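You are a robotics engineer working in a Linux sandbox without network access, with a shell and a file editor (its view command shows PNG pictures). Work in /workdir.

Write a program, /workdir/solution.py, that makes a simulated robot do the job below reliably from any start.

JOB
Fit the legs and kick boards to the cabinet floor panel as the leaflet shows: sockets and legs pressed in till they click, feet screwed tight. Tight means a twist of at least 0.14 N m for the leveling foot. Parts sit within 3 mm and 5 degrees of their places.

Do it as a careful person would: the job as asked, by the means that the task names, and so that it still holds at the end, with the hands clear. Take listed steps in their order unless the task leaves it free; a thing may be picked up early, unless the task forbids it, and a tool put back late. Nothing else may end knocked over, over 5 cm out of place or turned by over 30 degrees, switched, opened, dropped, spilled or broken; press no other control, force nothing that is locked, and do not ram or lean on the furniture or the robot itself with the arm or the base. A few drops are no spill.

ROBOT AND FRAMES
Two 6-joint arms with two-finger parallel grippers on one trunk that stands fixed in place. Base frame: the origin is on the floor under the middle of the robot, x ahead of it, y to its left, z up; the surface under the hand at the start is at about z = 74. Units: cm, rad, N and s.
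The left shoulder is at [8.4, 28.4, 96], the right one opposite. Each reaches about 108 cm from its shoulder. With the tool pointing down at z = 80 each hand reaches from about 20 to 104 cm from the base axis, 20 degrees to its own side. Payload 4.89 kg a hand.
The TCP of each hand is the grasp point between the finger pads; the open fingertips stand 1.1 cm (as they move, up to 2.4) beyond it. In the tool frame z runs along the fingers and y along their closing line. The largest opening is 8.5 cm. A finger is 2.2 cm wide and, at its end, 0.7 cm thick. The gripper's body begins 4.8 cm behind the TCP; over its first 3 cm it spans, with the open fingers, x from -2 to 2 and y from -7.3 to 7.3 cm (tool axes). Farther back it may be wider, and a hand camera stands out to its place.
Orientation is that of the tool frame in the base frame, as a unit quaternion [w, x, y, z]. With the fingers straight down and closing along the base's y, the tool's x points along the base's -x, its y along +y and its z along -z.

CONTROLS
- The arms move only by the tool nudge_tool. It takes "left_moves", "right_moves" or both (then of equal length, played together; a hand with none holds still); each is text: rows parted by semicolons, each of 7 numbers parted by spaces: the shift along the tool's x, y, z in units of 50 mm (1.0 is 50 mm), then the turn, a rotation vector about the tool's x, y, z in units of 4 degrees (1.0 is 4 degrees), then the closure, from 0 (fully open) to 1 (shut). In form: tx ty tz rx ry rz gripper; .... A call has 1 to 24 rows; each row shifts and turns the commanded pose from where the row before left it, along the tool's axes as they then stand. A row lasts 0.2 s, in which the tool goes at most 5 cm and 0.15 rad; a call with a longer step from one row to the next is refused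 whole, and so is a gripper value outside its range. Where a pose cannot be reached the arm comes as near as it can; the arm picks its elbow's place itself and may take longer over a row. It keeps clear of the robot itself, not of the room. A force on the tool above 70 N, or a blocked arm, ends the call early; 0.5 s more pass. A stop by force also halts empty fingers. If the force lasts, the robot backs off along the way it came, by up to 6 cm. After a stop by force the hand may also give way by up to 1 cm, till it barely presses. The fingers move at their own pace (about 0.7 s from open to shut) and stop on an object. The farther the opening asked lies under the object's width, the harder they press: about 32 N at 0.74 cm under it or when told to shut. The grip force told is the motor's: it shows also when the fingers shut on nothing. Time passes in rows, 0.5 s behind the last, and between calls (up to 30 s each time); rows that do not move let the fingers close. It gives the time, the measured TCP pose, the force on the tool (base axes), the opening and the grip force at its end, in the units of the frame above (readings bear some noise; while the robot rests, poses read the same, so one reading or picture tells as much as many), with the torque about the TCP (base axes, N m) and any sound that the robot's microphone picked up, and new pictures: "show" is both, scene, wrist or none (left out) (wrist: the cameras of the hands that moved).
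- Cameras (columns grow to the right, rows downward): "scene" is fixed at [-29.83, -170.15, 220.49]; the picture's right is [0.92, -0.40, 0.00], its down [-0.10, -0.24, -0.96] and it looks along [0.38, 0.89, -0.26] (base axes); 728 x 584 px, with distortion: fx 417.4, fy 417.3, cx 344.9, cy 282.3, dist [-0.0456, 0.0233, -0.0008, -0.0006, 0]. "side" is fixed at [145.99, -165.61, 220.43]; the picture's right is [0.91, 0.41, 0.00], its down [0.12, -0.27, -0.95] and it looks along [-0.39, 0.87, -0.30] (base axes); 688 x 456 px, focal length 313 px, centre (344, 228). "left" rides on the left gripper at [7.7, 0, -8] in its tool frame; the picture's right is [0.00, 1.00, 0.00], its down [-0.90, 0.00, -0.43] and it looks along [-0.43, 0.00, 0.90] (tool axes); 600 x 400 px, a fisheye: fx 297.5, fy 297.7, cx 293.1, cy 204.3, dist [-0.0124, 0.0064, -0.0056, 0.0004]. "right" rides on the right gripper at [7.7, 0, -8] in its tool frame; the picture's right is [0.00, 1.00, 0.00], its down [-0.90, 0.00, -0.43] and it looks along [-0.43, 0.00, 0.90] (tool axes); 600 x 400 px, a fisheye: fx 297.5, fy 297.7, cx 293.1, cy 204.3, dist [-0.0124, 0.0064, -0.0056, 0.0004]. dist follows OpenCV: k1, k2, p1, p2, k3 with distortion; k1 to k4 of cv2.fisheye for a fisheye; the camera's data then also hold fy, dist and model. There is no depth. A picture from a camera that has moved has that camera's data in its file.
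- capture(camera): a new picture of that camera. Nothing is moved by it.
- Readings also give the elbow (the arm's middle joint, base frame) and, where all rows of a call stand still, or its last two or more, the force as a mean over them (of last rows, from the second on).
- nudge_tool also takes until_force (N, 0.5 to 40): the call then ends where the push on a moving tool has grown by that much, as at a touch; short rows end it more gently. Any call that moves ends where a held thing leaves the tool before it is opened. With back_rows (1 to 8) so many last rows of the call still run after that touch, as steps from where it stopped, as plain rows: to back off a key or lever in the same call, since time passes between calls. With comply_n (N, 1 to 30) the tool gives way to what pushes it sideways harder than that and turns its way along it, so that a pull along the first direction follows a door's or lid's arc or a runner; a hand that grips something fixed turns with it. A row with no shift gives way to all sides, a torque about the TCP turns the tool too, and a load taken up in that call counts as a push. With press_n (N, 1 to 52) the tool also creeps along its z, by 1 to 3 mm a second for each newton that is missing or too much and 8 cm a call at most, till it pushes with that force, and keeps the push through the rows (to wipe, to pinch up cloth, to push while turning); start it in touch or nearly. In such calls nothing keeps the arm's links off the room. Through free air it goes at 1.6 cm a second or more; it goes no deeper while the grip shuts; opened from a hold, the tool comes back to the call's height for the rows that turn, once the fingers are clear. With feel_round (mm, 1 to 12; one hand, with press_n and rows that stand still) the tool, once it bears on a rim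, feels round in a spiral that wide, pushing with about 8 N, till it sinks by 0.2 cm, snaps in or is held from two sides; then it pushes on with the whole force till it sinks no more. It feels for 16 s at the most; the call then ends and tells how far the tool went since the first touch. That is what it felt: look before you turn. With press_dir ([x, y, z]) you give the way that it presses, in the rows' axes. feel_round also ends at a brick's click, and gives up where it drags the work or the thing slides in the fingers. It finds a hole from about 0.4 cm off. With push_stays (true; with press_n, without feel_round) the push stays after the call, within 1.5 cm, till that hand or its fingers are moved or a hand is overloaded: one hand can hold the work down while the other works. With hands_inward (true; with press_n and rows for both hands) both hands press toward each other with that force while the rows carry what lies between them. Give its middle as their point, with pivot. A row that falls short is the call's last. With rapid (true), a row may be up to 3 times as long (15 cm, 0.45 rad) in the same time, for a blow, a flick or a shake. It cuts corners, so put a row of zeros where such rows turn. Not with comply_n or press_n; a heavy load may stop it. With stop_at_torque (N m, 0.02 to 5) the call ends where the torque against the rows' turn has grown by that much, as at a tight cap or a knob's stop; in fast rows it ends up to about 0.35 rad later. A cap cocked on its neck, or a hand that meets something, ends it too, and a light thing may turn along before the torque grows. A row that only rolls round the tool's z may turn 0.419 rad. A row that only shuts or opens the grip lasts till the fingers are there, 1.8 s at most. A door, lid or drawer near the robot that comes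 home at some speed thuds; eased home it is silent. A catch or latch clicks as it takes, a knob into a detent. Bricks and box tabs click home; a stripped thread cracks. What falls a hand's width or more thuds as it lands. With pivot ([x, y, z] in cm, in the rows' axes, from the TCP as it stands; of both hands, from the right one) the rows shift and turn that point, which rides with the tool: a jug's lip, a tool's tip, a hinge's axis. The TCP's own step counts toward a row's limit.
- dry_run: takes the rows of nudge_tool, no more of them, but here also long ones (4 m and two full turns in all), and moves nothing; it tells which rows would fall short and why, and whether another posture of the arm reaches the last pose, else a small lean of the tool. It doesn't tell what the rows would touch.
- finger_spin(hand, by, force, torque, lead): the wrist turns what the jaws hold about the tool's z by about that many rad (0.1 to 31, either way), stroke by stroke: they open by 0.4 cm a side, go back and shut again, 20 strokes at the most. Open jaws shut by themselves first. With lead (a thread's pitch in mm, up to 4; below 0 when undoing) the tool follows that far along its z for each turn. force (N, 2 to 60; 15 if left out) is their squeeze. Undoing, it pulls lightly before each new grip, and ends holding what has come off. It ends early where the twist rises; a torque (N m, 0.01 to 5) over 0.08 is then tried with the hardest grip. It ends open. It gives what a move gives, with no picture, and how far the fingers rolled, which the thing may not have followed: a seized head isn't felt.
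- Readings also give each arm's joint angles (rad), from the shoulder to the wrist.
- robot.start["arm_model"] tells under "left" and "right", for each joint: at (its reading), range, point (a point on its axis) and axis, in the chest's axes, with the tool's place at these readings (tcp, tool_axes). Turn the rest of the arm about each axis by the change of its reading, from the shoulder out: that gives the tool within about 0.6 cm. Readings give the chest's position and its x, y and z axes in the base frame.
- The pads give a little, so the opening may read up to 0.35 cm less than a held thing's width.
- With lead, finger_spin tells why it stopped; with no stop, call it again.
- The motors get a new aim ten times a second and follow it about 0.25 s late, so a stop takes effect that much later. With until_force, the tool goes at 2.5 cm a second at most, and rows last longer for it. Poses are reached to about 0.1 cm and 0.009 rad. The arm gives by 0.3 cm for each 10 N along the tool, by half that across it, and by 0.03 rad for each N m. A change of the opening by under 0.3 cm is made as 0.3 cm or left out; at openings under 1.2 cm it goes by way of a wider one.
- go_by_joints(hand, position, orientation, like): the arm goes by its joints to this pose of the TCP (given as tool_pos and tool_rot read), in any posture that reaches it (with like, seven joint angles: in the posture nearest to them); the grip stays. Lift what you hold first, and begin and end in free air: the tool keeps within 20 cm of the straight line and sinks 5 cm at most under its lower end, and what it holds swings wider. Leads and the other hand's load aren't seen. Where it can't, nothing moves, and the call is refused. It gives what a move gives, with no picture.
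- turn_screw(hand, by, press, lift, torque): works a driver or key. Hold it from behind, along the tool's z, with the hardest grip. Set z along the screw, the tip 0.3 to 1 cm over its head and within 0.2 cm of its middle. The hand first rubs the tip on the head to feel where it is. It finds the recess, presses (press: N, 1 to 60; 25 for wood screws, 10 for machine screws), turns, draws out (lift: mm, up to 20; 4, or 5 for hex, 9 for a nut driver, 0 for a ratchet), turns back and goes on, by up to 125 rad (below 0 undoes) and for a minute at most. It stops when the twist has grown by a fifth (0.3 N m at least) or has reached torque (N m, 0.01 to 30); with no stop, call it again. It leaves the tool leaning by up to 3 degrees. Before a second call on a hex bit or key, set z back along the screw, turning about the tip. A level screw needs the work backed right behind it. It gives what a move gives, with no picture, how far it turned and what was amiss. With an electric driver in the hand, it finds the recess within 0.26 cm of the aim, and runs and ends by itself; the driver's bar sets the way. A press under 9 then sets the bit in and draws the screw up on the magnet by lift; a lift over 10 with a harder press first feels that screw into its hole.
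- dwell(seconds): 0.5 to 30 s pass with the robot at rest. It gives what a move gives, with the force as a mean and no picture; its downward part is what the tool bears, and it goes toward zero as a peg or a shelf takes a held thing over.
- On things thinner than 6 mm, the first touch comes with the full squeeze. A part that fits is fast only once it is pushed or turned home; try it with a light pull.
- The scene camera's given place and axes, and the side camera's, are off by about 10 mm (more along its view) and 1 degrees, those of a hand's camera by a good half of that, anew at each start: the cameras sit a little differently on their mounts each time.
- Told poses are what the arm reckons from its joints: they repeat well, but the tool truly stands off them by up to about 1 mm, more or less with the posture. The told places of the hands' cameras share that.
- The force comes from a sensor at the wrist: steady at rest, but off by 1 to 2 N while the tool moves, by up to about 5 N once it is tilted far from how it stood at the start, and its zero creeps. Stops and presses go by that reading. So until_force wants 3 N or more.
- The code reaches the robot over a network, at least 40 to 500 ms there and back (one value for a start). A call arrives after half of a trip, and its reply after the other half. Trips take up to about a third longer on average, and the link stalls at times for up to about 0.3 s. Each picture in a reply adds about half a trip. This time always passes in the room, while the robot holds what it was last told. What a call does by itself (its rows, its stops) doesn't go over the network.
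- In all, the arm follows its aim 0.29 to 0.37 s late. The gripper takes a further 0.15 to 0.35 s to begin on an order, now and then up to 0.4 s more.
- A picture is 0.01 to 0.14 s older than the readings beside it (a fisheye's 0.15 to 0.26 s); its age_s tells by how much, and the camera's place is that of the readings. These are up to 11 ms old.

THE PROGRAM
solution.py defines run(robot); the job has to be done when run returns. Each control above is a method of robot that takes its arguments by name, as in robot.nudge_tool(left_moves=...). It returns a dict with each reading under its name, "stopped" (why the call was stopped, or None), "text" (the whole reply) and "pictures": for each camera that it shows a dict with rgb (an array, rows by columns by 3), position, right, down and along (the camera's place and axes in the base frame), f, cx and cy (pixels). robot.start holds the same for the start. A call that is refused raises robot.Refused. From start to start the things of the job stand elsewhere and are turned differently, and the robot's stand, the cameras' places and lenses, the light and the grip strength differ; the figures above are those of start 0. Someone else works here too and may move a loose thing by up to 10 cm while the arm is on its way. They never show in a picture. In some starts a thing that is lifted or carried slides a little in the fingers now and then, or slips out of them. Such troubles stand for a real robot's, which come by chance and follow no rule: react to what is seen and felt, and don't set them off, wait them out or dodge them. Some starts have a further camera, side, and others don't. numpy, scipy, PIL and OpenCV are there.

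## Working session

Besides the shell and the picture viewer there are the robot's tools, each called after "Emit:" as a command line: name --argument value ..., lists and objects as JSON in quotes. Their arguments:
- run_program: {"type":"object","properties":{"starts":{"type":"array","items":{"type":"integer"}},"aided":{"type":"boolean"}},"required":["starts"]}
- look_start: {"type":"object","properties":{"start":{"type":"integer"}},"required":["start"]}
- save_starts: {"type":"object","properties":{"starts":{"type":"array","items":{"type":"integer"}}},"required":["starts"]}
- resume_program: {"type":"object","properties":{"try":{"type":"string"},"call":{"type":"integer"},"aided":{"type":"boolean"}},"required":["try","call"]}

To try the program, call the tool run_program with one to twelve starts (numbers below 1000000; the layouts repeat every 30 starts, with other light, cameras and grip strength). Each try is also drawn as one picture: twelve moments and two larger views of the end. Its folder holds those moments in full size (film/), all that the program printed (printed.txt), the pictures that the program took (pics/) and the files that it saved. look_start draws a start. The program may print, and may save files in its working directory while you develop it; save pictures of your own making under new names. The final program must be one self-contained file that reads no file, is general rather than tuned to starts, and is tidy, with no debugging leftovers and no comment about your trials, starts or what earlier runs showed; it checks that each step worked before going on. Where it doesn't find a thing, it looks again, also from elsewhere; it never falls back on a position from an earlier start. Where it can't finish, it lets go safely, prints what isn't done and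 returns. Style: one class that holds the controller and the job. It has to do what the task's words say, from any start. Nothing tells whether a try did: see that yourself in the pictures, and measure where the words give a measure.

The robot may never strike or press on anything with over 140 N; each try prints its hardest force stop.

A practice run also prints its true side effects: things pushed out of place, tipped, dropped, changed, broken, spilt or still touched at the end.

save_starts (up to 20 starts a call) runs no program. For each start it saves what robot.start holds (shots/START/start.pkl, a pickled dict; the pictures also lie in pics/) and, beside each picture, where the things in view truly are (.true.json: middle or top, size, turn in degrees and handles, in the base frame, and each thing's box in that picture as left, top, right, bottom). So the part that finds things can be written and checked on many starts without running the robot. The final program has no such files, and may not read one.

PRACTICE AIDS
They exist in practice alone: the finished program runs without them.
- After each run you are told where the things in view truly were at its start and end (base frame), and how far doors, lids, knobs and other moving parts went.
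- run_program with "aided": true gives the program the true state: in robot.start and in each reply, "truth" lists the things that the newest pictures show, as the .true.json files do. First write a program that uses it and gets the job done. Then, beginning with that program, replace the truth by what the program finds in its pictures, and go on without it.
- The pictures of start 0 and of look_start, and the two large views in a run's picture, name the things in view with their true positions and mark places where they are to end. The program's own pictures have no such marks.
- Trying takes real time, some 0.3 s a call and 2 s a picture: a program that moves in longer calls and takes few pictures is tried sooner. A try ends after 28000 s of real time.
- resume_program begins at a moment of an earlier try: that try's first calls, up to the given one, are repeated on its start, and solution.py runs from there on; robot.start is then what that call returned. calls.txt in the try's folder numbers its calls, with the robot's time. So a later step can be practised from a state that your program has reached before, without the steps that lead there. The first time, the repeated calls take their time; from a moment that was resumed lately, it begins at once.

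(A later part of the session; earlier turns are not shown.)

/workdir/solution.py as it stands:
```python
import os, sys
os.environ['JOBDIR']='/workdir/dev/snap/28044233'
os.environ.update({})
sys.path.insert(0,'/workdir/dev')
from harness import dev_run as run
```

```bash
cd /workdir && sed -n 441,870p dev/job/g_job.py
```

```text
    def candidates(self, shape):
        """The loose parts of a shape, upright ones first; but only those on the panel, if there are any."""
        things = sorted((thing for thing in self.loose if thing.shape is shape), key=lambda thing: lean(thing.pose[:3, 2]))
        return [thing for thing in things if ground([self.panel], thing.pose[None, :3, 3])[0] > TABLE] or things

    def choose(self, spot):
        """The best way to bring a loose part to the spot, or else to a better position for that."""
        things, goal = self.candidates(spot.shape), raised(self.panel.pose @ spot.pose, spot.release)
        direct = self.best_plan(things, Record(poses=goal[None], costs=np.zeros(1), final=True,
                                               rise=spot.entry - spot.release + 2.5))
        if direct and direct.cost < 9:
            return direct
        return self.best_plan(things, self.stopovers(spot), direct.cost if direct else 35.0) or direct

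    def take(self, plan):
        """Grips a part after a last look. Tells whether it did; if not, the plan is out of date."""
        thing, shape, expected = plan.thing, plan.thing.shape, plan.thing.pose
        self.use(plan.hand)
        self.travel(plan.pick @ shift(0, 0, -STAND_OFF), plan.opening)
        views, others = [self.look()], self.solids(thing)
        pose = hunt(shape, expected, views, [0.4, 0.4, 0.08, 1.5, 1.5, 4], others)
        if outline_fit(shape, pose, views, others) > 0.42:
            self.update(thing, pose, views)
        elif not thing.doubted:
            thing.doubted = True
            if not self.inspect(thing):
                raise RuntimeError(f"the {shape.name} is not where it was")
            return False
        distance, degrees = apart(expected, thing.pose)
        if distance > 0.6 or degrees > 8:
            return False
        tool = thing.pose @ inverse(expected) @ plan.pick
        self.snags.append(tool)
        self.glide(tool @ shift(0, 0, 1 - STAND_OFF))
        if self.feel(tool) > 0.3:
            raise RuntimeError(f"the fingers met something beside the {shape.name}")
        self.forget(thing)
        self.held = Record(shape=shape, pose=inverse(self.tool()) @ thing.pose, width=plan.width,
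                           opening=plan.opening, origin=thing.pose, entered=False)
        self.follow([self.aim], 1)
        if self.reading("finger_gap") > plan.width + 0.5:
            self.set_opening(plan.opening)
            raise RuntimeError(f"the {shape.name} is gripped askew")
        self.snags.pop()
        if shape.size > 6 and not self.sight_held(self.look()) and not thing.doubted:
            self.remember(shape, self.tool() @ self.held.pose).doubted = True
            self.let_go()
        return self.held is not None

    def let_go(self):
        self.aim = self.tool()
        self.set_opening(self.held.opening if self.held else self.opening)
        self.glide(self.tool() @ shift(0, 0, -STAND_OFF), 1.0)

    def put_down(self, goal):
        """Sets the held part down in a resting pose."""
        held = self.held
        self.travel(raised(goal, 3) @ inverse(held.pose))
        self.sight_held(self.look())
        self.glide(raised(goal, 1.5) @ inverse(held.pose))
        self.feel(raised(goal, -0.3) @ inverse(held.pose), 0.15, 3.0)
        self.remember(held.shape, goal, inspected=lean(goal[:3, 2]) < 5).bore += 0.2 * goal[:3, 2]
        self.let_go()

    def put_aside(self):
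        """Sets the held part down at the handiest free place, or else where it came from."""
        held = self.held
        self.glide(raised(self.tool(), 2))
        self.relocate_panel()
        goals = resting_places(held.shape, self.fixtures(), self.scene(self.hand))
        goals = (goals[:, None] @ held.shape.twins).reshape(-1, 4, 4)
        tools = goals @ inverse(held.pose)
        costs = (handling_costs(self.hand, tools, held.width, held.opening, LIFT, self.scene(self.hand))
                 + roll_costs(self.hand, self.tool()[None], tools)[0])
        self.put_down(goals[costs.argmin()] if np.isfinite(costs).any() else held.origin)

    def drag(self, things):
        """Slides one of the things out of its tight place, under the shut fingertips."""
        for thing, hand in product(things, (self.hand, OTHER_HAND[self.hand])):
            way = plan_drag(hand, thing, self.scene(hand, thing), self.fixtures())
            if way is not None:
                tool, offset = way
                self.use(hand)
                self.travel(raised(tool, LIFT), 0.0)
                self.snags.append(tool)
                self.feel(raised(tool, -0.6), 0.2, 4.0)
                start = self.tool()
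                self.follow([pressing(start, 10)])
                self.follow(between(self.aim, moved(self.aim, offset), 0.5), until_force=15)
                thing.pose, thing.inspected = moved(thing.pose, (self.tool() - start)[:3, 3] * (1, 1, 0)), False
                self.glide(raised(self.tool(), LIFT), 1.0)
                return self.inspect(thing)
        raise RuntimeError(f"no {things[0].shape.name} can be gripped where it lies")

    def fetch(self, spot):
        """Ends with a part for the spot in the hand; gives the pose in which it is to go there."""
        for _ in range(12):
            things = self.candidates(spot.shape)
            if not things:
                raise RuntimeError(f"no {spot.shape.name} is found")
            plan = self.choose(spot)
            if plan is None and not all(thing.inspected for thing in things):
                self.confirm_parts(things)
            elif plan is None:
                self.drag(things)
            elif not plan.thing.inspected and (lean(plan.thing.pose[:3, 2]) > 40 or spot.shape is CONNECTOR):
                self.use(plan.hand)
                self.inspect(plan.thing)
            elif self.take(plan):
                self.glide(raised(self.tool(), LIFT), 0.6)
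                if plan.final:
                    return raised(plan.goal, -spot.release)
                self.put_down(plan.goal)
        raise RuntimeError(f"the {spot.shape.name} cannot be taken")

    # Fitting parts

    def hover(self, spot, goal):
        """Holds the part beside its place, where the camera shows both; gives that view."""
        tool = goal @ inverse(self.held.pose)
        away = -goal[:3, 1] if spot.shape.size > 6 else -unit(tool[:3, 0] * (1, 1, 0))
        poses = np.array([moved(tool, aside * away + (spot.entry + height) * Z)
                          for aside in (4.5, 3, -4.5, 0) for height in (2.5, 4.5)])
        free = (leeway(self.hand, poses, *self.bulk()) > [1, 1, 0.03]).all(-1)
        self.travel(poses[free.argmax() if free.any() else -2])
        return self.look()

    def aim_by_sight(self, spot, goal):
        """Measures the held part and the panel; gives the pose that the part has to reach."""
        on_panel = inverse(self.panel.pose) @ goal
        view = self.hover(spot, goal)
        if not self.sight_held(view):
            raise RuntimeError(f"the {spot.shape.name} lies badly in the fingers")
        if not self.sight_panel([view]):
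            self.relocate_panel()
            view = self.hover(spot, self.panel.pose @ on_panel)
            self.sight_held(view)
            self.sight_panel([view])
        goal = self.panel.pose @ on_panel
        if spot.shape is CONNECTOR:
            goal = moved(goal, self.boards_offset(view, goal))
        return nearest_twin(spot.shape, goal, self.tool() @ self.held.pose)

    def boards_offset(self, view, corner):
        """How far the boards' ends, which have some play, lie from the corner given."""
        offset = np.zeros(3)
        for spot in self.spots:
            if spot.shape.size > 6:
                pose = refine(spot.shape, self.panel.pose @ spot.pose, [view], [0.1, 0.1, 0.02, 0.3, 0.05, 0.4],
                              self.solids(spot) + self.held_solids(), (3, 2, 1.5, 1.2))
                offset -= pose[:3, 1] * place(inverse(pose), corner[None, :3, 3] + 4 * Z)[0, 1]
        return offset

    def height_above(self, goal):
        return (self.tool() @ self.held.pose - goal)[2, 3]

    def line_up(self, goal):
        """Brings the held part's lower end to where it is in goal; tells whether it was there already.

        The part's tilt is left alone: turning the wrist to and fro would stir up its backlash.
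        """
        shape, pose = self.held.shape, self.tool() @ self.held.pose
        wanted = goal[:3, 3] + Z * (shape.points[:, 2].min() if shape.size < 6 else 0)
        tip = place(pose @ inverse(goal), wanted[None])[0]
        yaw = 0.0 if shape.round else np.degrees(difference(pose, goal)[5])
        if np.linalg.norm((wanted - tip) * (1, 1, 0.3)) < 0.035 and abs(yaw) < 0.12:
            return True
        self.glide(frame(wanted) @ turn(Z, yaw) @ frame(-tip) @ self.tool(), 1.0)
        return False

    def approach(self, spot, goal):
        """Brings the held part upright over its place; but first up, if it has slid down in the fingers."""
        if self.height_above(goal) < spot.entry + 1.8:
            self.glide(raised(self.tool(), spot.entry + 2.5 - self.height_above(goal)))
        self.glide(raised(goal, spot.entry + 1.8) @ inverse(self.held.pose))
        self.line_up(raised(goal, spot.entry + 1.0))

    def enter(self, spot, goal):
        """Tries gently to lower the held part past the rim of its place; tells whether it went."""
        for _ in range(3):
            if self.line_up(raised(goal, spot.entry + 0.4)):
                break
        inside = spot.entry - (0.35 if spot.shape.round else 0.8)
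        for _ in range(2):
            self.sink(self.height_above(goal) - inside + 0.2, spot.probe, 0.08)
            if self.height_above(goal) < inside:
                return True
        self.glide(raised(self.tool(), spot.entry + 1.0 - self.height_above(goal)))
        return False

    def insert(self, spot, goal):
        """Leads the held part into its place till it touches; gives the pose of its seat."""
        self.clicked = False
        for number, (along, across) in enumerate(OFFSETS):
            if number == 6:
                on_panel = inverse(self.panel.pose) @ goal
                self.relocate_panel()
                goal = self.panel.pose @ on_panel
            if number < 2 or number % 4 == 2:
                goal = self.aim_by_sight(spot, goal)
                self.approach(spot, goal)
            ahead = unit((self.tool() @ (self.held.pose[:, 3] - [*CAMERA, 1]))[:3] * (1, 1, 0))
            seat = moved(goal, along * ahead + across * np.cross(Z, ahead))
            if self.enter(spot, seat):
                spot.part, self.held.entered = spot.pose, True
                return seat
        raise RuntimeError(f"the {spot.shape.name} does not enter its place")

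    def press(self, forces, floor):
        """Bears down ever harder till there is a click, or the tool has sunk to the floor's height."""
        zero = self.reading("contact_force")[2]
        for force in forces:
            lacking = force + zero - self.reading("contact_force")[2]
            if lacking > 3 and not self.clicked and self.tool()[2, 3] > floor:
                self.sink(self.tool()[2, 3] - floor, min(lacking, force))
        return self.clicked

    def handiest(self, tools, gap, rise, but=None):
        """Changes to a hand that reaches one of the tool poses, and gives the best pose; or None."""
        for hand in (self.hand, OTHER_HAND[self.hand]):
            costs = handling_costs(hand, tools, gap, gap, rise, self.scene(hand, but))
            if np.isfinite(costs).any():
                self.use(hand)
                return tools[(costs + roll_costs(hand, self.tool()[None], tools)[0]).argmin()]
        return None

    def push_home(self, spot):
        """Pushes a part that stands in its place down with the fingertips; tells whether it is home."""
        shape = spot.shape
        gap = {"socket": 3.0, "leg": 1.6}.get(shape.name, 0.0)
        middle = shape.rings[:, 0].mean() if shape.size > 6 else 0
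        top = self.panel.pose @ spot.pose @ shift(middle, 0, shape.points[:, 2].max())
        tilts = np.arange(-40.0, 41, 10)[:, None]
        tools = (top @ LEG.twins @ turn(Y, tilts) @ DOWN @ shift(np.sign(tilts), 0, -fingertip(gap))).reshape(-1, 4, 4)
        height = spot.part[2, 3] - spot.pose[2, 3] + 2.5
        over = self.handiest(raised(tools, 0.4), gap, height, spot)
        if over is None:
            raise RuntimeError(f"the fingertips do not reach the {shape.name}")
        self.travel(raised(over, height), gap)
        self.clicked, home = False, over[2, 3] - 0.4
        self.feel(raised(over, -0.9), 0.3, 8.0)
        clicked = self.press((25, 33, 40) if shape.round else (14,), home - 0.5)
        above = self.tool()[2, 3] - home
        self.glide(raised(self.tool(), 5))
        return clicked or -0.4 < above < 0.3

    def square_up(self, spot):
        """Nudges the connector's outer faces true with the fingertips' sides, since it has play in its slots."""
        gap, fingers = 1.0, turn(Y, -np.arange(10.0, 51, 10))[:, None] @ shift(-1.1, 0, 0)
        fingers = (fingers @ turn(Z, np.array([0.0, 180.0])) @ DOWN @ shift(0, 0, -fingertip(gap))).reshape(-1, 4, 4)
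        for face in (shift(-0.95, 0.85, 0.5), shift(0.85, -0.95, 0.5) @ turn(Z, 90.0)):
            face = self.panel.pose @ spot.pose @ face
            beside = self.handiest(face @ shift(-1.2, 0, 0) @ fingers, gap, 6)
            if beside is not None:
                self.travel(beside, gap)
                self.feel(moved(beside, 1.3 * face[:3, 0]), 0.1, 6.0)
                self.glide(beside, 0.4)

    def arc(self, spot, axis, step):
        """Poses so many degrees apart on a clockwise turn about an axis, as far as the arm can go."""
        angles = np.arange(1, 330 // abs(step)) * step
        poses = axis @ turn(Z, -angles) @ inverse(axis) @ self.aim
        if self.held:
            poses = raised(poses, -PITCH * angles / 360)
        free = (leeway(self.hand, poses, *self.bulk(spot)[:2]) > [0.1, 0.1, 0.04]).all(-1)
        return poses[:np.argmin([*free, False])]

    def twist(self, axis):
        """The torque with which the hand turns the foot about its axis, with the sensor's zero in it."""
        lever = (self.tool() - axis)[:3, 3] / 100
        return self.reading("wrist_torque")[2] + np.cross(lever, self.reading("contact_force"))[2]

    def tighten(self, spot, axis, zero):
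        """Turns the foot on in small steps; tells whether it came up hard against the leg."""
        for pose in self.arc(spot, axis, 2.0)[:16]:
            self.follow([pose])
            if self.twist(axis) - zero > HARD_STOP:
                return True
        return False

    def stroke(self, spot, axis, near_the_end):
        """Turns the foot till it stops or the arm can go no farther. Tells how far it sank."""
        step, torque = (4.0, 0.12) if near_the_end else (7.5, 0.3)
        start, zero, poses = self.tool(), self.twist(axis), self.arc(spot, axis, step)
        most = PITCH * len(poses) * step / 360
        while len(poses) and not self.follow(raised(poses, -0.12), stop_at_torque=torque):
            poses = [] if self.tighten(spot, axis, zero) else self.arc(spot, axis, step)
        return min((start - self.tool())[2, 3], most)

    def screw_in(self, spot, seat):
        """Turns the held foot in, stroke by stroke; tells whether it ends right down and tight."""
        held, height, self.aim = self.held, self.height_above(seat), self.tool()
        axis, seated = frame((self.aim @ held.pose)[:3, 3]), self.aim[2, 3] - height
        for _ in range(40):
            height -= self.stroke(spot, axis, height < 0.6)
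            loaded = self.twist(axis)
            self.set_opening(held.width + 1.2)
            tight = loaded - self.twist(axis) > TIGHT
            self.follow([raised(self.aim, seated + height - self.aim[2, 3])], 0)
            back = self.arc(spot, axis, -7.5)
            if tight or not len(back):
                break
            self.follow(back)
            self.held = held
            self.follow([self.aim], 1)
        self.let_go()
        return tight and height < 0.35

    def secure(self, spot, seat):
        """Brings a part that has entered its place right home; tells whether that was felt or heard."""
        shape = spot.shape
        if shape is FOOT:
            self.sink(0.6, 4)
            return self.screw_in(spot, seat)
        if shape.round:
            home = self.press((28, 34, 40), self.tool()[2, 3] - self.height_above(seat) - 0.3)
        else:
            for step in (0.25, 0.1, 0.1):
                if self.height_above(seat) > spot.release + 0.05:
                    self.sink(self.height_above(seat) - spot.release - (step > 0.2) * 0.6, 5, step)
            home = self.height_above(seat) < 0.2
        self.let_go()
        return home

    def take_hold(self, spot, pose, target):
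        """Grips the part that stands in a spot, in a way that suits the target; gives the plan."""
        part, spot.part = spot.part, None
        thing = self.remember(spot.shape, pose, inspected=True)
        thing.doubted = True
        try:
            for _ in range(3):
                plan = self.best_plan([thing], target, 35.0)
                if plan and self.take(plan):
                    return plan
            raise RuntimeError(f"the {spot.shape.name} cannot be gripped in its place")
        finally:
            self.forget(thing)
            spot.part = None if self.held else part

    def look_at_spot(self, spot):
        return self.look_at((self.panel.pose @ spot.pose)[:3, 3] + 2 * Z, 17 + spot.shape.size, 180, 35, 90)

    def mend(self, spot):
        """Looks at a part whose state is not known, and pushes or screws it home if it is there."""
        views = self.look_at_spot(spot)
        if not self.sight_panel(views):
            self.relocate_panel()
            views = self.look_at_spot(spot)
        if not self.sight_part(spot, views):
            raise RuntimeError(f"the {spot.shape.name} is not at its place")
        seat, pose = self.panel.pose @ spot.pose, self.panel.pose @ spot.part
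        if spot.shape is LEG and bore_evidence(pose, views, self.solids(spot)) < -0.3:
            plan = self.take_hold(spot, pose @ DOWN, self.stopovers(spot))
            self.glide(raised(self.tool(), LIFT), 0.6)
            self.put_down(plan.goal)
            raise RuntimeError("the leg was upside down")
        if spot.shape is FOOT:
            self.take_hold(spot, pose, Record(poses=seat[None], costs=np.zeros(1), final=True, rise=2))
            spot.part, self.held.entered = spot.pose, True
            return self.screw_in(spot, seat) and self.push_home(spot)
        home = self.push_home(spot)
        if home and spot.shape is CONNECTOR:
            self.square_up(spot)
        return home and self.sight_part(spot, self.look_at_spot(spot))

    def fit(self, spot):
        spot.tries += 1
        home = False
        if spot.part is None:
            if spot.tries > 1:
                self.look_again(spot.shape, (0, 35, -35)[(spot.tries + 1) % 3])
            home = self.secure(spot, self.insert(spot, self.fetch(spot)))
        if not (home or self.mend(spot)):
            raise RuntimeError(f"the {spot.shape.name} is not home")
        spot.part, spot.done = spot.pose, True

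    # The whole job

    def next_spot(self):
        """The open place of the earliest unfinished step that lies farthest from its hand's arm.

        If something has popped out, the top part of each stack has to be pushed home again.
        """
        def distance(spot):
            return np.linalg.norm((self.panel.pose @ spot.pose)[:3, 3] - PAN_AXIS * (1, SIDE[supplier(spot.shape)], 1))

        for stack in zip(self.steps[-1], self.steps[1], self.steps[0]) if self.pops else ():
            next((spot for spot in stack if spot.part is not None), stack[0]).done = False
        self.pops = 0
        for step in self.steps:
            if not all(spot.done for spot in step):
                return max((spot for spot in step if not spot.done), key=distance)
        return None

    def free_the_hand(self):
        """After trouble: leaves what is held in a safe place and draws the hand back."""
        if self.held and not self.held.entered:
            self.put_aside()
        elif self.held or self.tool()[2, 3] < 88:
            self.let_go()

    def work(self, troubles):
        if troubles:
            self.free_the_hand()
        if not self.surveyed:
            self.find_things((0, 35, -35)[troubles % 3])
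        while spot := self.next_spot():
            self.fit(spot)
        self.park()

    def do_job(self):
        for troubles in range(MOST_TROUBLES):
            try:
                return self.work(troubles)
            except (RuntimeError, self.robot.Refused) as trouble:
                print(f"Trouble: {trouble}.")
            if any(spot.tries >= MOST_TRIES and not spot.done for spot in self.spots):
                break
        for tidy_up in (self.free_the_hand, self.park):
            with suppress(RuntimeError, self.robot.Refused):
                tidy_up()
        print("Not done:", ", ".join(spot.shape.name for spot in self.spots if not spot.done) or "parking the hand")


def run(robot):
    Assembler(robot).do_job()
```

```bash
cd /workdir && cat dev/hooks.py dev/harness.py dev/build.py; cat dev/DROPS; ls runs/029_start180 | head -30
```

```text
# logging subclass
LOG=open('log.txt','w',buffering=1) if os.path.basename(os.getcwd()).count('_start') else sys.stdout
def log(a,*w): print(f'[{a.robot.n:4d} {a.readings["clock"]:6.1f} {time.process_time():5.0f}]',*w,file=LOG)
def overlay(view,items,name,others=()):
    if LOG is sys.stdout: return
    im=cv2.resize((255*(view.shot[0]['rgb']/255.)**.7).astype('uint8'),None,fx=1.5,fy=1.5,interpolation=cv2.INTER_CUBIC)
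    for k,(shape,pose) in enumerate(items):
        p=outline(view,shape,pose,others)[0]
        for u in (project(view,p)+.5)*1.5-.5: cv2.circle(im,(int(u[0]*16),int(u[1]*16)),14,[(255,0,0),(0,255,0),(0,255,255),(255,0,255)][k%4],-1,cv2.LINE_AA,4)
    os.makedirs('ov',exist_ok=True); cv2.imwrite(f'ov/{name}.jpg',im[::-1,::-1,::-1])
_agreement=agreement; _outline_fit=outline_fit; SCORES=[]
def outline_fit(*a,**k):
    r=_outline_fit(*a,**k); SCORES.append(r); return r
def agreement(*a,**k):
    r=_agreement(*a,**k); SCORES[-1]=r; return r
def near_truth(a,shape,pose):
    key={'panel':'panel','front board':'front','side board':'side','connector':'connector','leg':'cabinet leg','socket':'socket','foot':'foot'}.get(shape.name)
    T=[t for t in a.robot.__dict__.get('seen',[]) if key and key in t['name']]
    if not T: return ''
    c=place(pose,np.array([{'front board':[0,2.62,0],'side board':[0,2.62,0],'connector':[.6,.6,0]}.get(shape.name,[0,0,0.])]))[0]
    t=min(T,key=lambda t:np.linalg.norm(c-t['centre'])); return f"| truth d {c-t['centre']} yaw {t['yaw']} tilt {t['tilt']}"
def twist_truth(a):
    T={t['name']:t for t in a.robot.__dict__.get('seen',[])}; c=[t for k,t in T.items() if 'connector' in k]; p=[t for k,t in T.items() if 'panel' in k]
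    if not(c and p): return ''
    return f"twist {(c[0]['yaw']-p[0]['yaw']+45)%90-45} at {place(turn(Z,-heading(a.panel.pose[:3,0])),np.subtract(c[0]['centre'],p[0]['centre'])[None])[0]} panel {p[0]['centre']} {p[0]['yaw']}"
DROPS=eval(open('/workdir/dev/DROPS').read()) if os.path.exists('/workdir/dev/DROPS') and LOG is not sys.stdout else {}; DROPPED=set(); RNG=np.random.default_rng()
class Dev(Assembler):
    verbose=0
    def state(s,tag=''): log(s,tag,s.hand[0],'p',s.tool()[:3,3],'F',s.reading('contact_force'),'T',s.reading('wrist_torque'),'gap',s.reading('finger_gap'),(s.readings['stopped'] or '').replace('the force on the tool changed by as much as was asked','force').replace('the commanded pose now lies on the row','')[8:70])
    def inject(s,poses):
        h=s.held
        if not(h and not h.entered and DROPS) : return
        if not hasattr(h,'fuse'):
            key=(h.shape.name,id(s.next_spot())); fresh=key not in DROPPED
            h.fuse=RNG.uniform(2,45) if fresh and RNG.random()<DROPS.get(h.shape.name,0) else 1e9; h.key=key
        P=[s.aim,*poses]; L=np.cumsum([apart(a,b)[0] for a,b in zip(P,P[1:])])
        if L[-1]<h.fuse: h.fuse-=L[-1]; return
        k=int(np.searchsorted(L,h.fuse)); DROPPED.add(h.key); P=P[:k+4][:24]; P+=[P[-1]]
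        st=[difference(np.eye(4),inverse(a)@b) for a,b in zip(P,P[1:])]
        rows=[' '.join(f'{n:.5f}' for n in (*x[:3]/5,*np.degrees(x[3:])/4,1 if i<k-1 else max(0,1-(h.width+.8)/8.5))) for i,x in enumerate(st)]
        s.readings=s.robot.nudge_tool(**{s.hand+'_moves':';'.join(rows)}); s.readings=s.robot.nudge_tool(**{s.hand+'_moves':'0 0 0 0 0 0 1;0 0 0 0 0 0 1'}); s.aim=s.tool()
        log(s,'INJECTED drop',h.shape.name,s.tool()[:3,3],s.reading('finger_gap'))
        if s.reading('finger_gap')<h.width-.7: s.held=None; raise RuntimeError(f'the {h.shape.name} is not in the fingers')
        h.fuse=1e9; raise RuntimeError('injected drop did not fall')
    def follow(s,poses,settle=2,**stops):
        if not stops: s.inject(poses)
        try: r=super().follow(poses,settle,**stops)
        except RuntimeError: s.state('  LOST'); raise
        if (getattr(s,'verbose',0) or not r) and not getattr(s,'quiet',0): s.state('  row'+(' STOP' if not r else '')+f' err {np.array(apart(s.tool(),poses[-1]))}')
        return r
    def listen(s):
        for l in re.findall('^heard.*',s.readings['text'],re.M): log(s,'  sound',l)
        super().listen()
    def square_up(s,spot):
        log(s,'square',twist_truth(s)); s.verbose=1; super().square_up(spot); s.verbose=0; log(s,'squared',twist_truth(s))
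        if os.environ.get('TOPVIEW'): s.look_at((s.panel.pose@spot.pose)[:3,3]+4*Z,13,180,5,88)
        if os.environ.get('STOP'): raise KeyboardInterrupt
    def look(s): s.lastview=super().look(); return s.lastview
    def find_panel(s): super().find_panel(); log(s,'panel',pstr(s.panel.pose),round(s.panel.score,2),near_truth(s,PANEL,s.panel.pose))
    def calibrate_camera(s):
        r=super().calibrate_camera(); c=s.cameras[s.hand]; d=difference(np.eye(4),c.correction); log(s,'cal',s.hand,len(r),d[:3],np.degrees(d[3:]),c.wood,pstr(s.panel.pose)); return r
    def survey(s,*a,**k):
        super().survey(*a,**k); log(s,'survey',s.hand,' '.join(f'{n}:{t.score:.2f}' for n,t in s.fixed.items()))
        for t in s.loose:
            if (t.shape.name in('socket','foot'))==(s.hand=='left'): log(s,'     ',t.shape.name,pstr(t.pose),round(t.score,2),f'bore {np.linalg.norm(t.bore):.2f}'*(t.shape is LEG))
    def inspect(s,t):
        p=t.pose; r=super().inspect(t); log(s,'inspect',r,t.shape.name,pstr(t.pose),round(t.score,2),f'bore {np.linalg.norm(t.bore):.2f}','moved',np.array(apart(p,t.pose)),near_truth(s,t.shape,t.pose)); overlay(s.lastview,[(t.shape,t.pose)],f'{s.robot.n:04d}_inspect'); return r
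    def drag(s,things): log(s,'drag',things[0].shape.name); s.verbose=1; return super().drag(things)
    def choose(s,spot):
        t=time.process_time(); p=super().choose(spot)
        if p:
            g=inverse(p.thing.pose)@p.pick
            log(s,'plan',p.hand,p.thing.shape.name,pstr(p.thing.pose),f'cost {p.cost:.1f} final {p.final} open {p.opening:.1f} lean {lean(-p.pick[:3,2]):.0f}->{lean(-(p.goal@g)[:3,2]):.0f} cam {place(g,CAMERA[None])[0]} tcp {g[:3,3]} goal {p.goal[:3,3]} ({time.process_time()-t:.1f}s)')
        return p
    def take(s,plan):
        p=plan.thing.pose; n=len(SCORES); s.lastview=None
        try: r=super().take(plan); return r
        finally:
            if s.lastview: log(s,'take',pstr(plan.thing.pose),'moved',np.array(apart(p,plan.thing.pose)),'score',np.array(SCORES[n:]),'gap',s.reading('finger_gap'),s.reading('grasp_force'),'F',s.reading('contact_force'),near_truth(s,plan.thing.shape,plan.thing.pose)); overlay(s.lastview,[(plan.thing.shape,plan.thing.pose)],f'{s.robot.n:04d}_take')
    def sight_held(s,view):
        p=s.held.pose; n=len(SCORES)
        if LOG is not sys.stdout: Pk(open('held.pkl','ab')).dump((s.robot.n,s.held,view.shot,s.cameras[s.hand],s.robot.__dict__.get('seen',[])))
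        try: return super().sight_held(view)
        finally: d=difference(p,s.held.pose); log(s,'  held d',d[:3],np.degrees(d[3:]),'score',np.array(SCORES[n:]),near_truth(s,s.held.shape,s.tool()@s.held.pose))
    def sight_panel(s,views,wide=False):
        p=s.panel.pose; r=super().sight_panel(views,wide); d=difference(p,s.panel.pose); log(s,'  panel d',d[:3],np.degrees(d[3:]),f'score {SCORES[-1]:.2f}',near_truth(s,PANEL,s.panel.pose))
        if views: overlay(views[-1],[(s.assembly(),s.panel.pose)]+([(s.held.shape,s.tool()@s.held.pose)] if s.held else []),f'{s.robot.n:04d}_aim')
        return r
    def sight_part(s,spot,views):
        n=len(SCORES); r=super().sight_part(spot,views); log(s,'  part',spot.shape.name,r,round(max(SCORES[n:]),2),pstr(inverse(spot.pose)@spot.part) if r else ''); return r
    def boards_offset(s,*a): r=super().boards_offset(*a); log(s,'  boards offset',r); return r
    def enter(s,spot,goal):
        s.verbose=0; r=super().enter(spot,goal); log(s,'enter',r,f'{s.height_above(goal)-spot.entry:.2f}','lined',s.lined); return r
    def secure(s,spot,seat): s.seat=seat; r=super().secure(spot,seat); log(s,'secure',r); return r
    def aim_by_sight(s,*a): s.verbose=0; return super().aim_by_sight(*a)
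    def screw_in(s,*a): r=super().screw_in(*a); log(s,'screwed',r); return r
    def tighten(s,spot,axis,zero):
        s.verbose=0; tw=[s.twist(axis)-zero]; f=s.follow
        def g(*a,**k): r=f(*a,**k); tw.append(s.twist(axis)-zero); return r
        s.follow=g
        try: r=super().tighten(spot,axis,zero)
        finally: del s.follow
        log(s,'  tighten',r,np.array(tw)); return r
    def stroke(s,spot,axis,near):
        s.verbose=0; r=super().stroke(spot,axis,near); s.state(f'  stroke {near} sank {r:.2f}'); return r
    def find_parts(s,*a,**k):
        n=len(s.loose); super().find_parts(*a,**k)
        if s.surveyed:
            for t in s.loose[n:]: log(s,'   found',t.shape.name,pstr(t.pose),round(t.score,2))
    def find_missing(s,*a):
        super().find_missing(*a); log(s,'missing',{k.name:s.missing(k) for k in (SOCKET,LEG,FOOT,FRONT_BOARD,SIDE_BOARD,CONNECTOR) if s.missing(k)})
    def push_home(s,*a): r=super().push_home(*a); log(s,'  pushed',r); return r
    def let_go(s):
        if s.held and s.held.entered: log(s,f'  release at {s.height_above(s.seat):.2f}')
        s.verbose=0; super().let_go()
    def save(s,name):
        if LOG is not sys.stdout: Pk(open(f'st_{s.robot.n:04d}_{name}.pkl','wb')).dump({k:v for k,v in s.__dict__.items() if k not in('robot','lastview')})
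    def fit(s,spot):
        log(s,'=====',spot.shape.name,spot.pose[:2,3]); s.verbose=0; s.save(spot.shape.name.replace(' ',''))
        super().fit(spot)
    def work(s,n):
        if n>=int(os.environ.get('MAXT',6))+len(DROPPED): raise KeyboardInterrupt('too many troubles')
        try: super().work(n)
        except (RuntimeError,s.robot.Refused) as e: log(s,'TROUBLE',e); s.verbose=0; raise
    def line_up(s,goal):
        v=s.verbose; s.verbose=0; r=super().line_up(goal); s.verbose=v
        d=difference(goal,s.tool()@s.held.pose); s.lined=f'{d[:3]} {np.degrees(d[3:])}'
        return r
    def sink(s,depth,force,step=.1):
        v=s.verbose; s.verbose=0; s.quiet=1; r=super().sink(depth,force,step); s.verbose=v; s.quiet=0
        s.state(f'  sink {depth:.2f} {force} '+('free' if r else 'stop')); return r
def dev_run(robot):
    a=Dev(Proxy(robot))
    if os.environ.get('RESUME'):
        b=load_state(sorted(glob.glob(os.environ['RESUME'].replace('%S',os.getcwd().split('_start')[-1])))[0]); a.__dict__.update({k:v for k,v in b.__dict__.items() if k not in('robot','readings')})
        for sp in a.spots: sp.tries=0
        exec(os.environ.get('PRE',''))
    try: a.do_job(); log(a,'DONE',[s.done for s in a.spots].count(True))
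    except BaseException: log(a,traceback.format_exc()); print(traceback.format_exc()[-600:])
"""dev harness: runs the job pieces with logging. Everything is recorded for offline replay."""
import os
os.environ['OMP_NUM_THREADS']='1'; os.environ['OPENBLAS_NUM_THREADS']='1'
import glob, pickle, sys, time, traceback, gzip
_src=os.environ.get('JOBDIR','/workdir/dev/job')
for _f in sorted(glob.glob(_src+'/[a-z]_*.py')): exec(compile(open(_f).read(),os.path.basename(_f),'exec'))
cv2.setNumThreads(1)
np.set_printoptions(precision=2,suppress=True,linewidth=200)
SHAPES={k.name:k for k in (PANEL,TRAY,RACK,LEAFLET,SOCKET,LEG,FOOT,FRONT_BOARD,SIDE_BOARD,CONNECTOR)}
class Proxy:
    def __init__(s,robot): s.r=robot; s.start=robot.start; s.Refused=robot.Refused; s.n=0; s.f=open('calls.pkl','wb'); s.truth={}; pickle.dump(('start',{},{k:v for k,v in robot.start.items() if k!='pictures'}),s.f)
    def __getattr__(s,name):
        def call(**kw):
            r=getattr(s.r,name)(**kw); s.n+=1; pickle.dump((name,kw,r),s.f); s.f.flush()
            if r.get('truth'): s.seen=r['truth']
            return r
        return call
class Replay:
    class Refused(Exception): pass
    def __init__(s,d):
        s.f=open(d+'/calls.pkl','rb'); s.start=pickle.load(s.f)[2]; s.n=0; s.seen=[]
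    def __getattr__(s,name):
        def call(**kw):
            try: n,k,r=pickle.load(s.f)
            except EOFError: raise SystemExit('end of record')
            s.n+=1
            if n!=name: raise SystemExit(f'diverged at {s.n}: {name} vs {n}')
            if r.get('truth'): s.seen=r['truth']
            return r
        return call
def pstr(p): return f'{p[:3,3]} tilt {lean(p[:3,2]):.1f} az {heading(p[:3,2] if lean(p[:3,2])>8 else p[:3,0]):.1f}'
class Pk(pickle.Pickler):
    def persistent_id(s,o): return o.name if type(o) is Record and getattr(o,'name',None) in SHAPES and o is SHAPES[o.name] else None
class Upk(pickle.Unpickler):
    def persistent_load(s,n): return SHAPES[n]
def load_state(path,robot=None):
    a=Assembler.__new__(Assembler); a.__dict__.update(Upk(open(path,'rb')).load()); a.robot=robot; a.__dict__.setdefault('pops',0); a.__dict__.setdefault('snags',[]); a.__dict__.setdefault('clicked',False)
    for t in a.loose: t.__dict__.setdefault('doubted',False); t.__dict__.setdefault('bore',np.zeros(3))
    return a
exec(open('/workdir/dev/hooks.py').read())
import sys,glob,shutil,os,time
if sys.argv[1:2]==['dev']:
    d='/workdir/dev/snap/'+time.strftime('%d%H%M%S'); shutil.copytree('/workdir/dev/job',d)
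    open('/workdir/solution.py','w').write(f"import os, sys\nos.environ['JOBDIR']={d!r}\nos.environ.update({dict(zip(('RESUME','PRE'),sys.argv[2:]))!r})\nsys.path.insert(0,'/workdir/dev')\nfrom harness import dev_run as run\n")
else:
    open('/workdir/solution.py','w').write(''.join(open(f).read() for f in sorted(glob.glob('/workdir/dev/job/[a-z]_*.py'))))
{'socket':.2,'leg':.25,'front board':.5,'side board':.6,'connector':.5,'foot':.25}
calls.pkl
calls.txt
film
film.png
held.pkl
log.txt
ov
pics
printed.txt
solution.py
st_0036_socket.pkl
st_0054_socket.pkl
st_0073_socket.pkl
st_0084_socket.pkl
st_0118_socket.pkl
st_0137_leg.pkl
st_0148_leg.pkl
st_0188_leg.pkl
st_0207_leg.pkl
st_0221_leg.pkl
st_0401_leg.pkl
st_0419_leg.pkl
st_0463_frontboard.pkl
st_0473_frontboard.pkl
st_0519_frontboard.pkl
st_0567_frontboard.pkl
st_0613_frontboard.pkl
st_0661_frontboard.pkl
st_0707_frontboard.pkl
st_0745_sideboard.pkl
```

```bash
cd /workdir && cat dev/top.py dev/t44.py; grep -E 'INJ|TROUBLE|inspect|=====|LOST|missing|drag|found' runs/029_start180/log.txt | cut -c1-220 | head -70
```

```text
import sys; sys.path.insert(0,'/workdir/dev')
from harness import *
def topview(a,box=(52,112,-66,16),k=8,extra=()):
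    xs=np.arange(box[1],box[0],-1/k); ys=np.arange(box[3],box[2],-1/k)
    P=np.stack(np.meshgrid(xs,ys,indexing='ij'),-1)
    H=np.full(P.shape[:2],74.)
    for s in a.solids():
        ext=np.abs(s.pose[:3,:3])@s.half; c=s.pose[:3,3]
        m=(np.abs(P-c[:2])<ext[:2]).all(-1)
        if not m.any(): continue
        zs=np.arange(c[2]-ext[2],min(c[2]+ext[2],90)+.01,.1)
        for z in zs:
            ins=clearance([s],np.c_[P[m],np.full(m.sum(),z)])<0.03
            h=H[m]; h[ins]=np.maximum(h[ins],z); H[m]=h
    im=cv2.applyColorMap(np.clip((H-74)/11*255,0,255).astype('uint8'),cv2.COLORMAP_TURBO)
    for p,r in extra: cv2.circle(im,(int((box[3]-p[1])*k),int((box[1]-p[0])*k)),int(r*k),(255,255,255),1)
    return im
def records(d):
    f=open(d+'/calls.pkl','rb')
    while True:
        try: yield pickle.load(f)
        except EOFError: return
def views_of(d,a,lo,hi,hand=None):
    last=None; out=[]
    for n,(name,kw,r) in enumerate(records(d)):
        if n>hi: break
        if name!='capture': last=r
        elif n>=lo and hand in(None,kw['camera']):
            a.hand=kw['camera']; a.readings=last; v=a.view(r['pictures'][a.hand],a.tool(),float(a.reading('finger_gap'))); v.n=n; out.append(v)
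    return out
if __name__=='__main__':
    L=[topview(load_state(f)) for f in sys.argv[1:]]
    while len(L)%2: L.append(L[0]*0)
    cv2.imwrite('/workdir/view/a.png',np.vstack([np.hstack(L[i:i+2]) for i in range(0,len(L),2)]))
from top import *
a=load_state('../runs/027_start137/st_0269_sideboard.pkl'); a.robot=Record(n=0); a.__class__=Dev
for p in (shift(88.02,-24.34,78.),):
    th=a.remember(SIDE_BOARD,p@turn(Z,-3.)@turn(X,-28.)); 
    print(pstr(th.pose)); g=SIDE_BOARD.grips; sc=a.scene('right',th)
    tools=th.pose@g.poses
    for i,t in enumerate(tools):
        c=handling_costs('right',t[None],g.widths[i],g.widths[i]+1,LIFT,sc)[0]
        if np.isfinite(c): print(i,g.poses[i][:3,3],c,lean(-t[:3,2]),g.shallow[i])
    print(a.choose(a.steps[3][0]) is not None)
    st=a.stopovers(a.steps[3][0]); print(len(st.poses),st.costs)
[  36  102.2    70] missing {}
[  36  102.2    70] ===== socket [ 8.5 -9.5]
[  54  168.4    71] ===== socket [8.5 9.5]
[  73  211.4    71] ===== socket [-8.5 -9.5]
[  82  231.2    71] INJECTED drop socket [ 74.75 -10.61  84.71] 0.0
[  82  231.2    71] TROUBLE the socket is not in the fingers
[  84  235.6    71] ===== socket [-8.5 -9.5]
[ 101  273.6    86]    found socket [70.89  2.89 77.67] tilt 2.0 az -99.0 0.73
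[ 101  273.6    86] missing {}
[ 118  324.5    86] ===== socket [-8.5  9.5]
[ 137  366.8    87] ===== leg [8.5 9.5]
[ 146  388.5    87] INJECTED drop leg [ 80.54 -21.01  86.99] 0.0
[ 146  388.5    87] TROUBLE the leg is not in the fingers
[ 148  393.0    87] ===== leg [8.5 9.5]
[ 164  424.4   102]    found leg [ 78.68 -23.66  77.39] tilt 89.9 az 86.8 0.76
[ 164  424.4   102]    found leg [ 70.36 -30.08  76.75] tilt 90.0 az -15.5 0.72
[ 164  424.4   102]    found leg [ 63.37 -34.11  76.75] tilt 90.0 az -8.5 0.65
[ 164  424.4   102] missing {}
[ 169  450.7   104] inspect True leg [ 78.69 -23.55  77.4 ] tilt 90.0 az 86.9 0.67 bore 2.39 moved [0.11 0.1 ] | truth d [ 0.09  0.05 -0.  ] yaw -7.0 tilt 89
[ 188  495.2   105] ===== leg [ 8.5 -9.5]
[ 207  536.1   105] ===== leg [-8.5  9.5]
[ 212  547.9   107] inspect True leg [ 70.41 -30.11  76.79] tilt 90.0 az -15.9 0.66 bore 1.42 moved [0.08 0.33] | truth d [ 0.11 -0.01 -0.01] yaw -106.0 tilt 90
[ 221  569.0   108] INJECTED drop leg [ 74.54 -18.9   89.75] 0.0
[ 221  569.0   108] TROUBLE the leg is not in the fingers
[ 221  569.0   108] ===== leg [-8.5  9.5]
[ 237  601.1   123]    found leg [ 75.33 -22.86  77.42] tilt 90.0 az 3.2 0.72
[ 237  601.1   123] missing {}
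[ 242  627.0   126] inspect True leg [ 75.36 -22.85  77.53] tilt 91.2 az 3.3 0.67 bore 1.46 moved [0.11 1.14] | truth d [0.06 0.05 0.13] yaw 93.0 tilt 90
[ 401  910.0   133] ===== leg [-8.5 -9.5]
[ 407  925.4   135] inspect True leg [ 63.38 -34.11  76.79] tilt 90.0 az 171.3 0.68 bore 1.36 moved [  0.04 179.82] | truth d [ 0.08 -0.01 -0.01] yaw -99.0 tilt 90
[ 417  952.6   136] INJECTED drop leg [ 63.53 -30.52  83.63] 0.0
[ 417  952.6   136] TROUBLE the leg is not in the fingers
[ 419  956.9   136] ===== leg [-8.5 -9.5]
[ 437  996.8   152]    found leg [ 63.39 -36.3   76.76] tilt 90.0 az 178.9 0.67
[ 437  996.8   152] missing {}
[ 444 1029.0   154] inspect True leg [ 63.33 -36.38  76.79] tilt 90.0 az 179.0 0.67 bore 0.56 moved [0.11 0.08] | truth d [ 0.03 -0.08 -0.01] yaw -91.0 tilt 90
[ 463 1075.0   155] ===== front board [-12.3    1.33]
[ 473 1097.6   155] INJECTED drop front board [ 75.76 -43.69  94.74] 0.0
[ 473 1097.6   155] TROUBLE the front board is not in the fingers
[ 473 1097.6   155] ===== front board [-12.3    1.33]
[ 489 1130.5   180]    found side board [ 76.55 -52.5   79.31] tilt 0.1 az -1.3 0.68
[ 489 1130.5   180]    found front board [106.44  -4.96  78.78] tilt 31.6 az -8.8 0.59
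[ 489 1130.5   205]    found connector [ 90.16 -31.44  79.29] tilt 0.0 az 178.0 0.59
[ 489 1130.5   205] missing {}
[ 495 1177.1   207] inspect True front board [106.39  -5.06  78.9 ] tilt 31.8 az -8.9 0.75 bore 0.00 moved [0.16 0.11] | truth d [32.2  33.96 -0.88] yaw -1.0 tilt 46
[ 495 1177.1   207] drag front board
[ 519 1251.7   215] inspect False front board [99.03  8.93 78.9 ] tilt 31.8 az -8.9 0.75 bore 0.00 moved [0. 0.] | truth d [24.84 47.95 -0.88] yaw -1.0 tilt 46
[ 519 1251.7   215] TROUBLE no front board is found
[ 519 1251.7   215] ===== front board [-12.3    1.33]
[ 535 1289.3   234]    found front board [106.32  -4.96  78.9 ] tilt 31.1 az -8.7 0.54
[ 535 1289.3   234] missing {}
[ 541 1321.8   236] inspect True front board [106.36  -5.06  78.9 ] tilt 31.7 az -8.9 0.75 bore 0.00 moved [0.11 0.89] | truth d [32.17 33.97 -0.88] yaw -1.0 tilt 46
[ 541 1321.8   236] drag front board
[ 567 1406.5   246] inspect False front board [98.85  9.03 78.9 ] tilt 31.7 az -8.9 0.75 bore 0.00 moved [0. 0.] | truth d [24.66 48.06 -0.88] yaw -1.0 tilt 46
[ 567 1406.5   246] TROUBLE no front board is found
[ 567 1406.5   246] ===== front board [-12.3    1.33]
[ 583 1443.7   263]    found front board [106.41  -4.96  78.86] tilt 31.5 az -8.0 0.57
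[ 583 1443.7   263] missing {}
[ 589 1473.6   265] inspect True front board [106.4   -5.05  78.88] tilt 31.9 az -8.8 0.76 bore 0.00 moved [0.1  0.62] | truth d [32.2  33.97 -0.9 ] yaw -1.0 tilt 46
[ 589 1473.6   265] drag front board
[ 613 1549.1   274] inspect False front board [99.14  8.95 78.88] tilt 31.9 az -8.8 0.76 bore 0.00 moved [0. 0.] | truth d [24.94 47.97 -0.9 ] yaw -1.0 tilt 46
[ 613 1549.1   274] TROUBLE no front board is found
[ 613 1549.1   274] ===== front board [-12.3    1.33]
[ 629 1585.2   290]    found front board [106.49  -4.98  78.73] tilt 32.2 az -8.7 0.57
[ 629 1585.2   290] missing {}
[ 635 1614.5   292] inspect True front board [106.39  -5.07  78.88] tilt 31.8 az -8.9 0.74 bore 0.00 moved [0.2  0.44] | truth d [32.2  33.96 -0.9 ] yaw -1.0 tilt 46
[ 635 1614.5   292] drag front board
[ 661 1698.2   301] inspect False front board [98.86  9.22 78.88] tilt 31.8 az -8.9 0.74 bore 0.00 moved [0. 0.] | truth d [24.67 48.25 -0.9 ] yaw -1.0 tilt 46
[ 661 1698.2   301] TROUBLE no front board is found
[ 661 1698.2   301] ===== front board [-12.3    1.33]
```

```bash
cd /workdir && ls runs/029_start180/ov | sed -n 20,60p | tr '\n' ' '; cat dev/mo.py; python3 dev/mo.py runs/029_start180/ov/0495_inspect.jpg && echo ok
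```

```text
0227_aim.jpg 0242_inspect.jpg 0247_take.jpg 0252_aim.jpg 0263_aim.jpg 0274_aim.jpg 0305_aim.jpg 0307_aim.jpg 0334_aim.jpg 0361_aim.jpg 0390_aim.jpg 0407_inspect.jpg 0414_take.jpg 0427_aim.jpg 0444_inspect.jpg 0449_take.jpg 0453_aim.jpg 0470_take.jpg 0479_aim.jpg 0495_inspect.jpg 0519_inspect.jpg 0525_aim.jpg 0541_inspect.jpg 0567_inspect.jpg 0573_aim.jpg 0589_inspect.jpg 0613_inspect.jpg 0619_aim.jpg 0635_inspect.jpg 0661_inspect.jpg 0667_aim.jpg 0683_inspect.jpg 0707_inspect.jpg 0713_aim.jpg 0727_inspect.jpg 0733_take.jpg 0737_aim.jpg 0751_take.jpg 0761_aim.jpg 0775_inspect.jpg 0781_take.jpg import cv2,numpy as np,sys
# usage: mo.py dir cols scale gamma names... (name or name:x0,y0,x1,y1 in the rotated picture)
d,cols,sc,g=sys.argv[1],int(sys.argv[2]),float(sys.argv[3]),float(sys.argv[4])
L=[]
for n in sys.argv[5:]:
    n,*c=n.split(':')
    a=cv2.imread(f'{d}/{n}.png')
    if a.shape[:2]==(400,600): a=cv2.rotate(a,cv2.ROTATE_180)
    if c: x0,y0,x1,y1=map(int,c[0].split(',')); a=a[y0:y1,x0:x1]
    a=cv2.resize((255*(a/255.)**g).astype('uint8'),None,fx=sc,fy=sc,interpolation=cv2.INTER_CUBIC)
    cv2.putText(a,n.split('/')[-1],(4,16),0,.55,(0,255,255),1); L.append(a)
H=max(a.shape[0] for a in L); W=max(a.shape[1] for a in L)
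L=[np.pad(a,((0,H-a.shape[0]),(0,W-a.shape[1]),(0,0))) for a in L]
while len(L)%cols: L.append(L[0]*0)
cv2.imwrite('/workdir/view/a.png',np.vstack([np.hstack(L[i:i+cols]) for i in range(0,len(L),cols)]))Traceback (most recent call last):
  File "/workdir/dev/mo.py", line 3, in <module>
    d,cols,sc,g=sys.argv[1],int(sys.argv[2]),float(sys.argv[3]),float(sys.argv[4])
                                ~~~~~~~~^^^
IndexError: list index out of range
```

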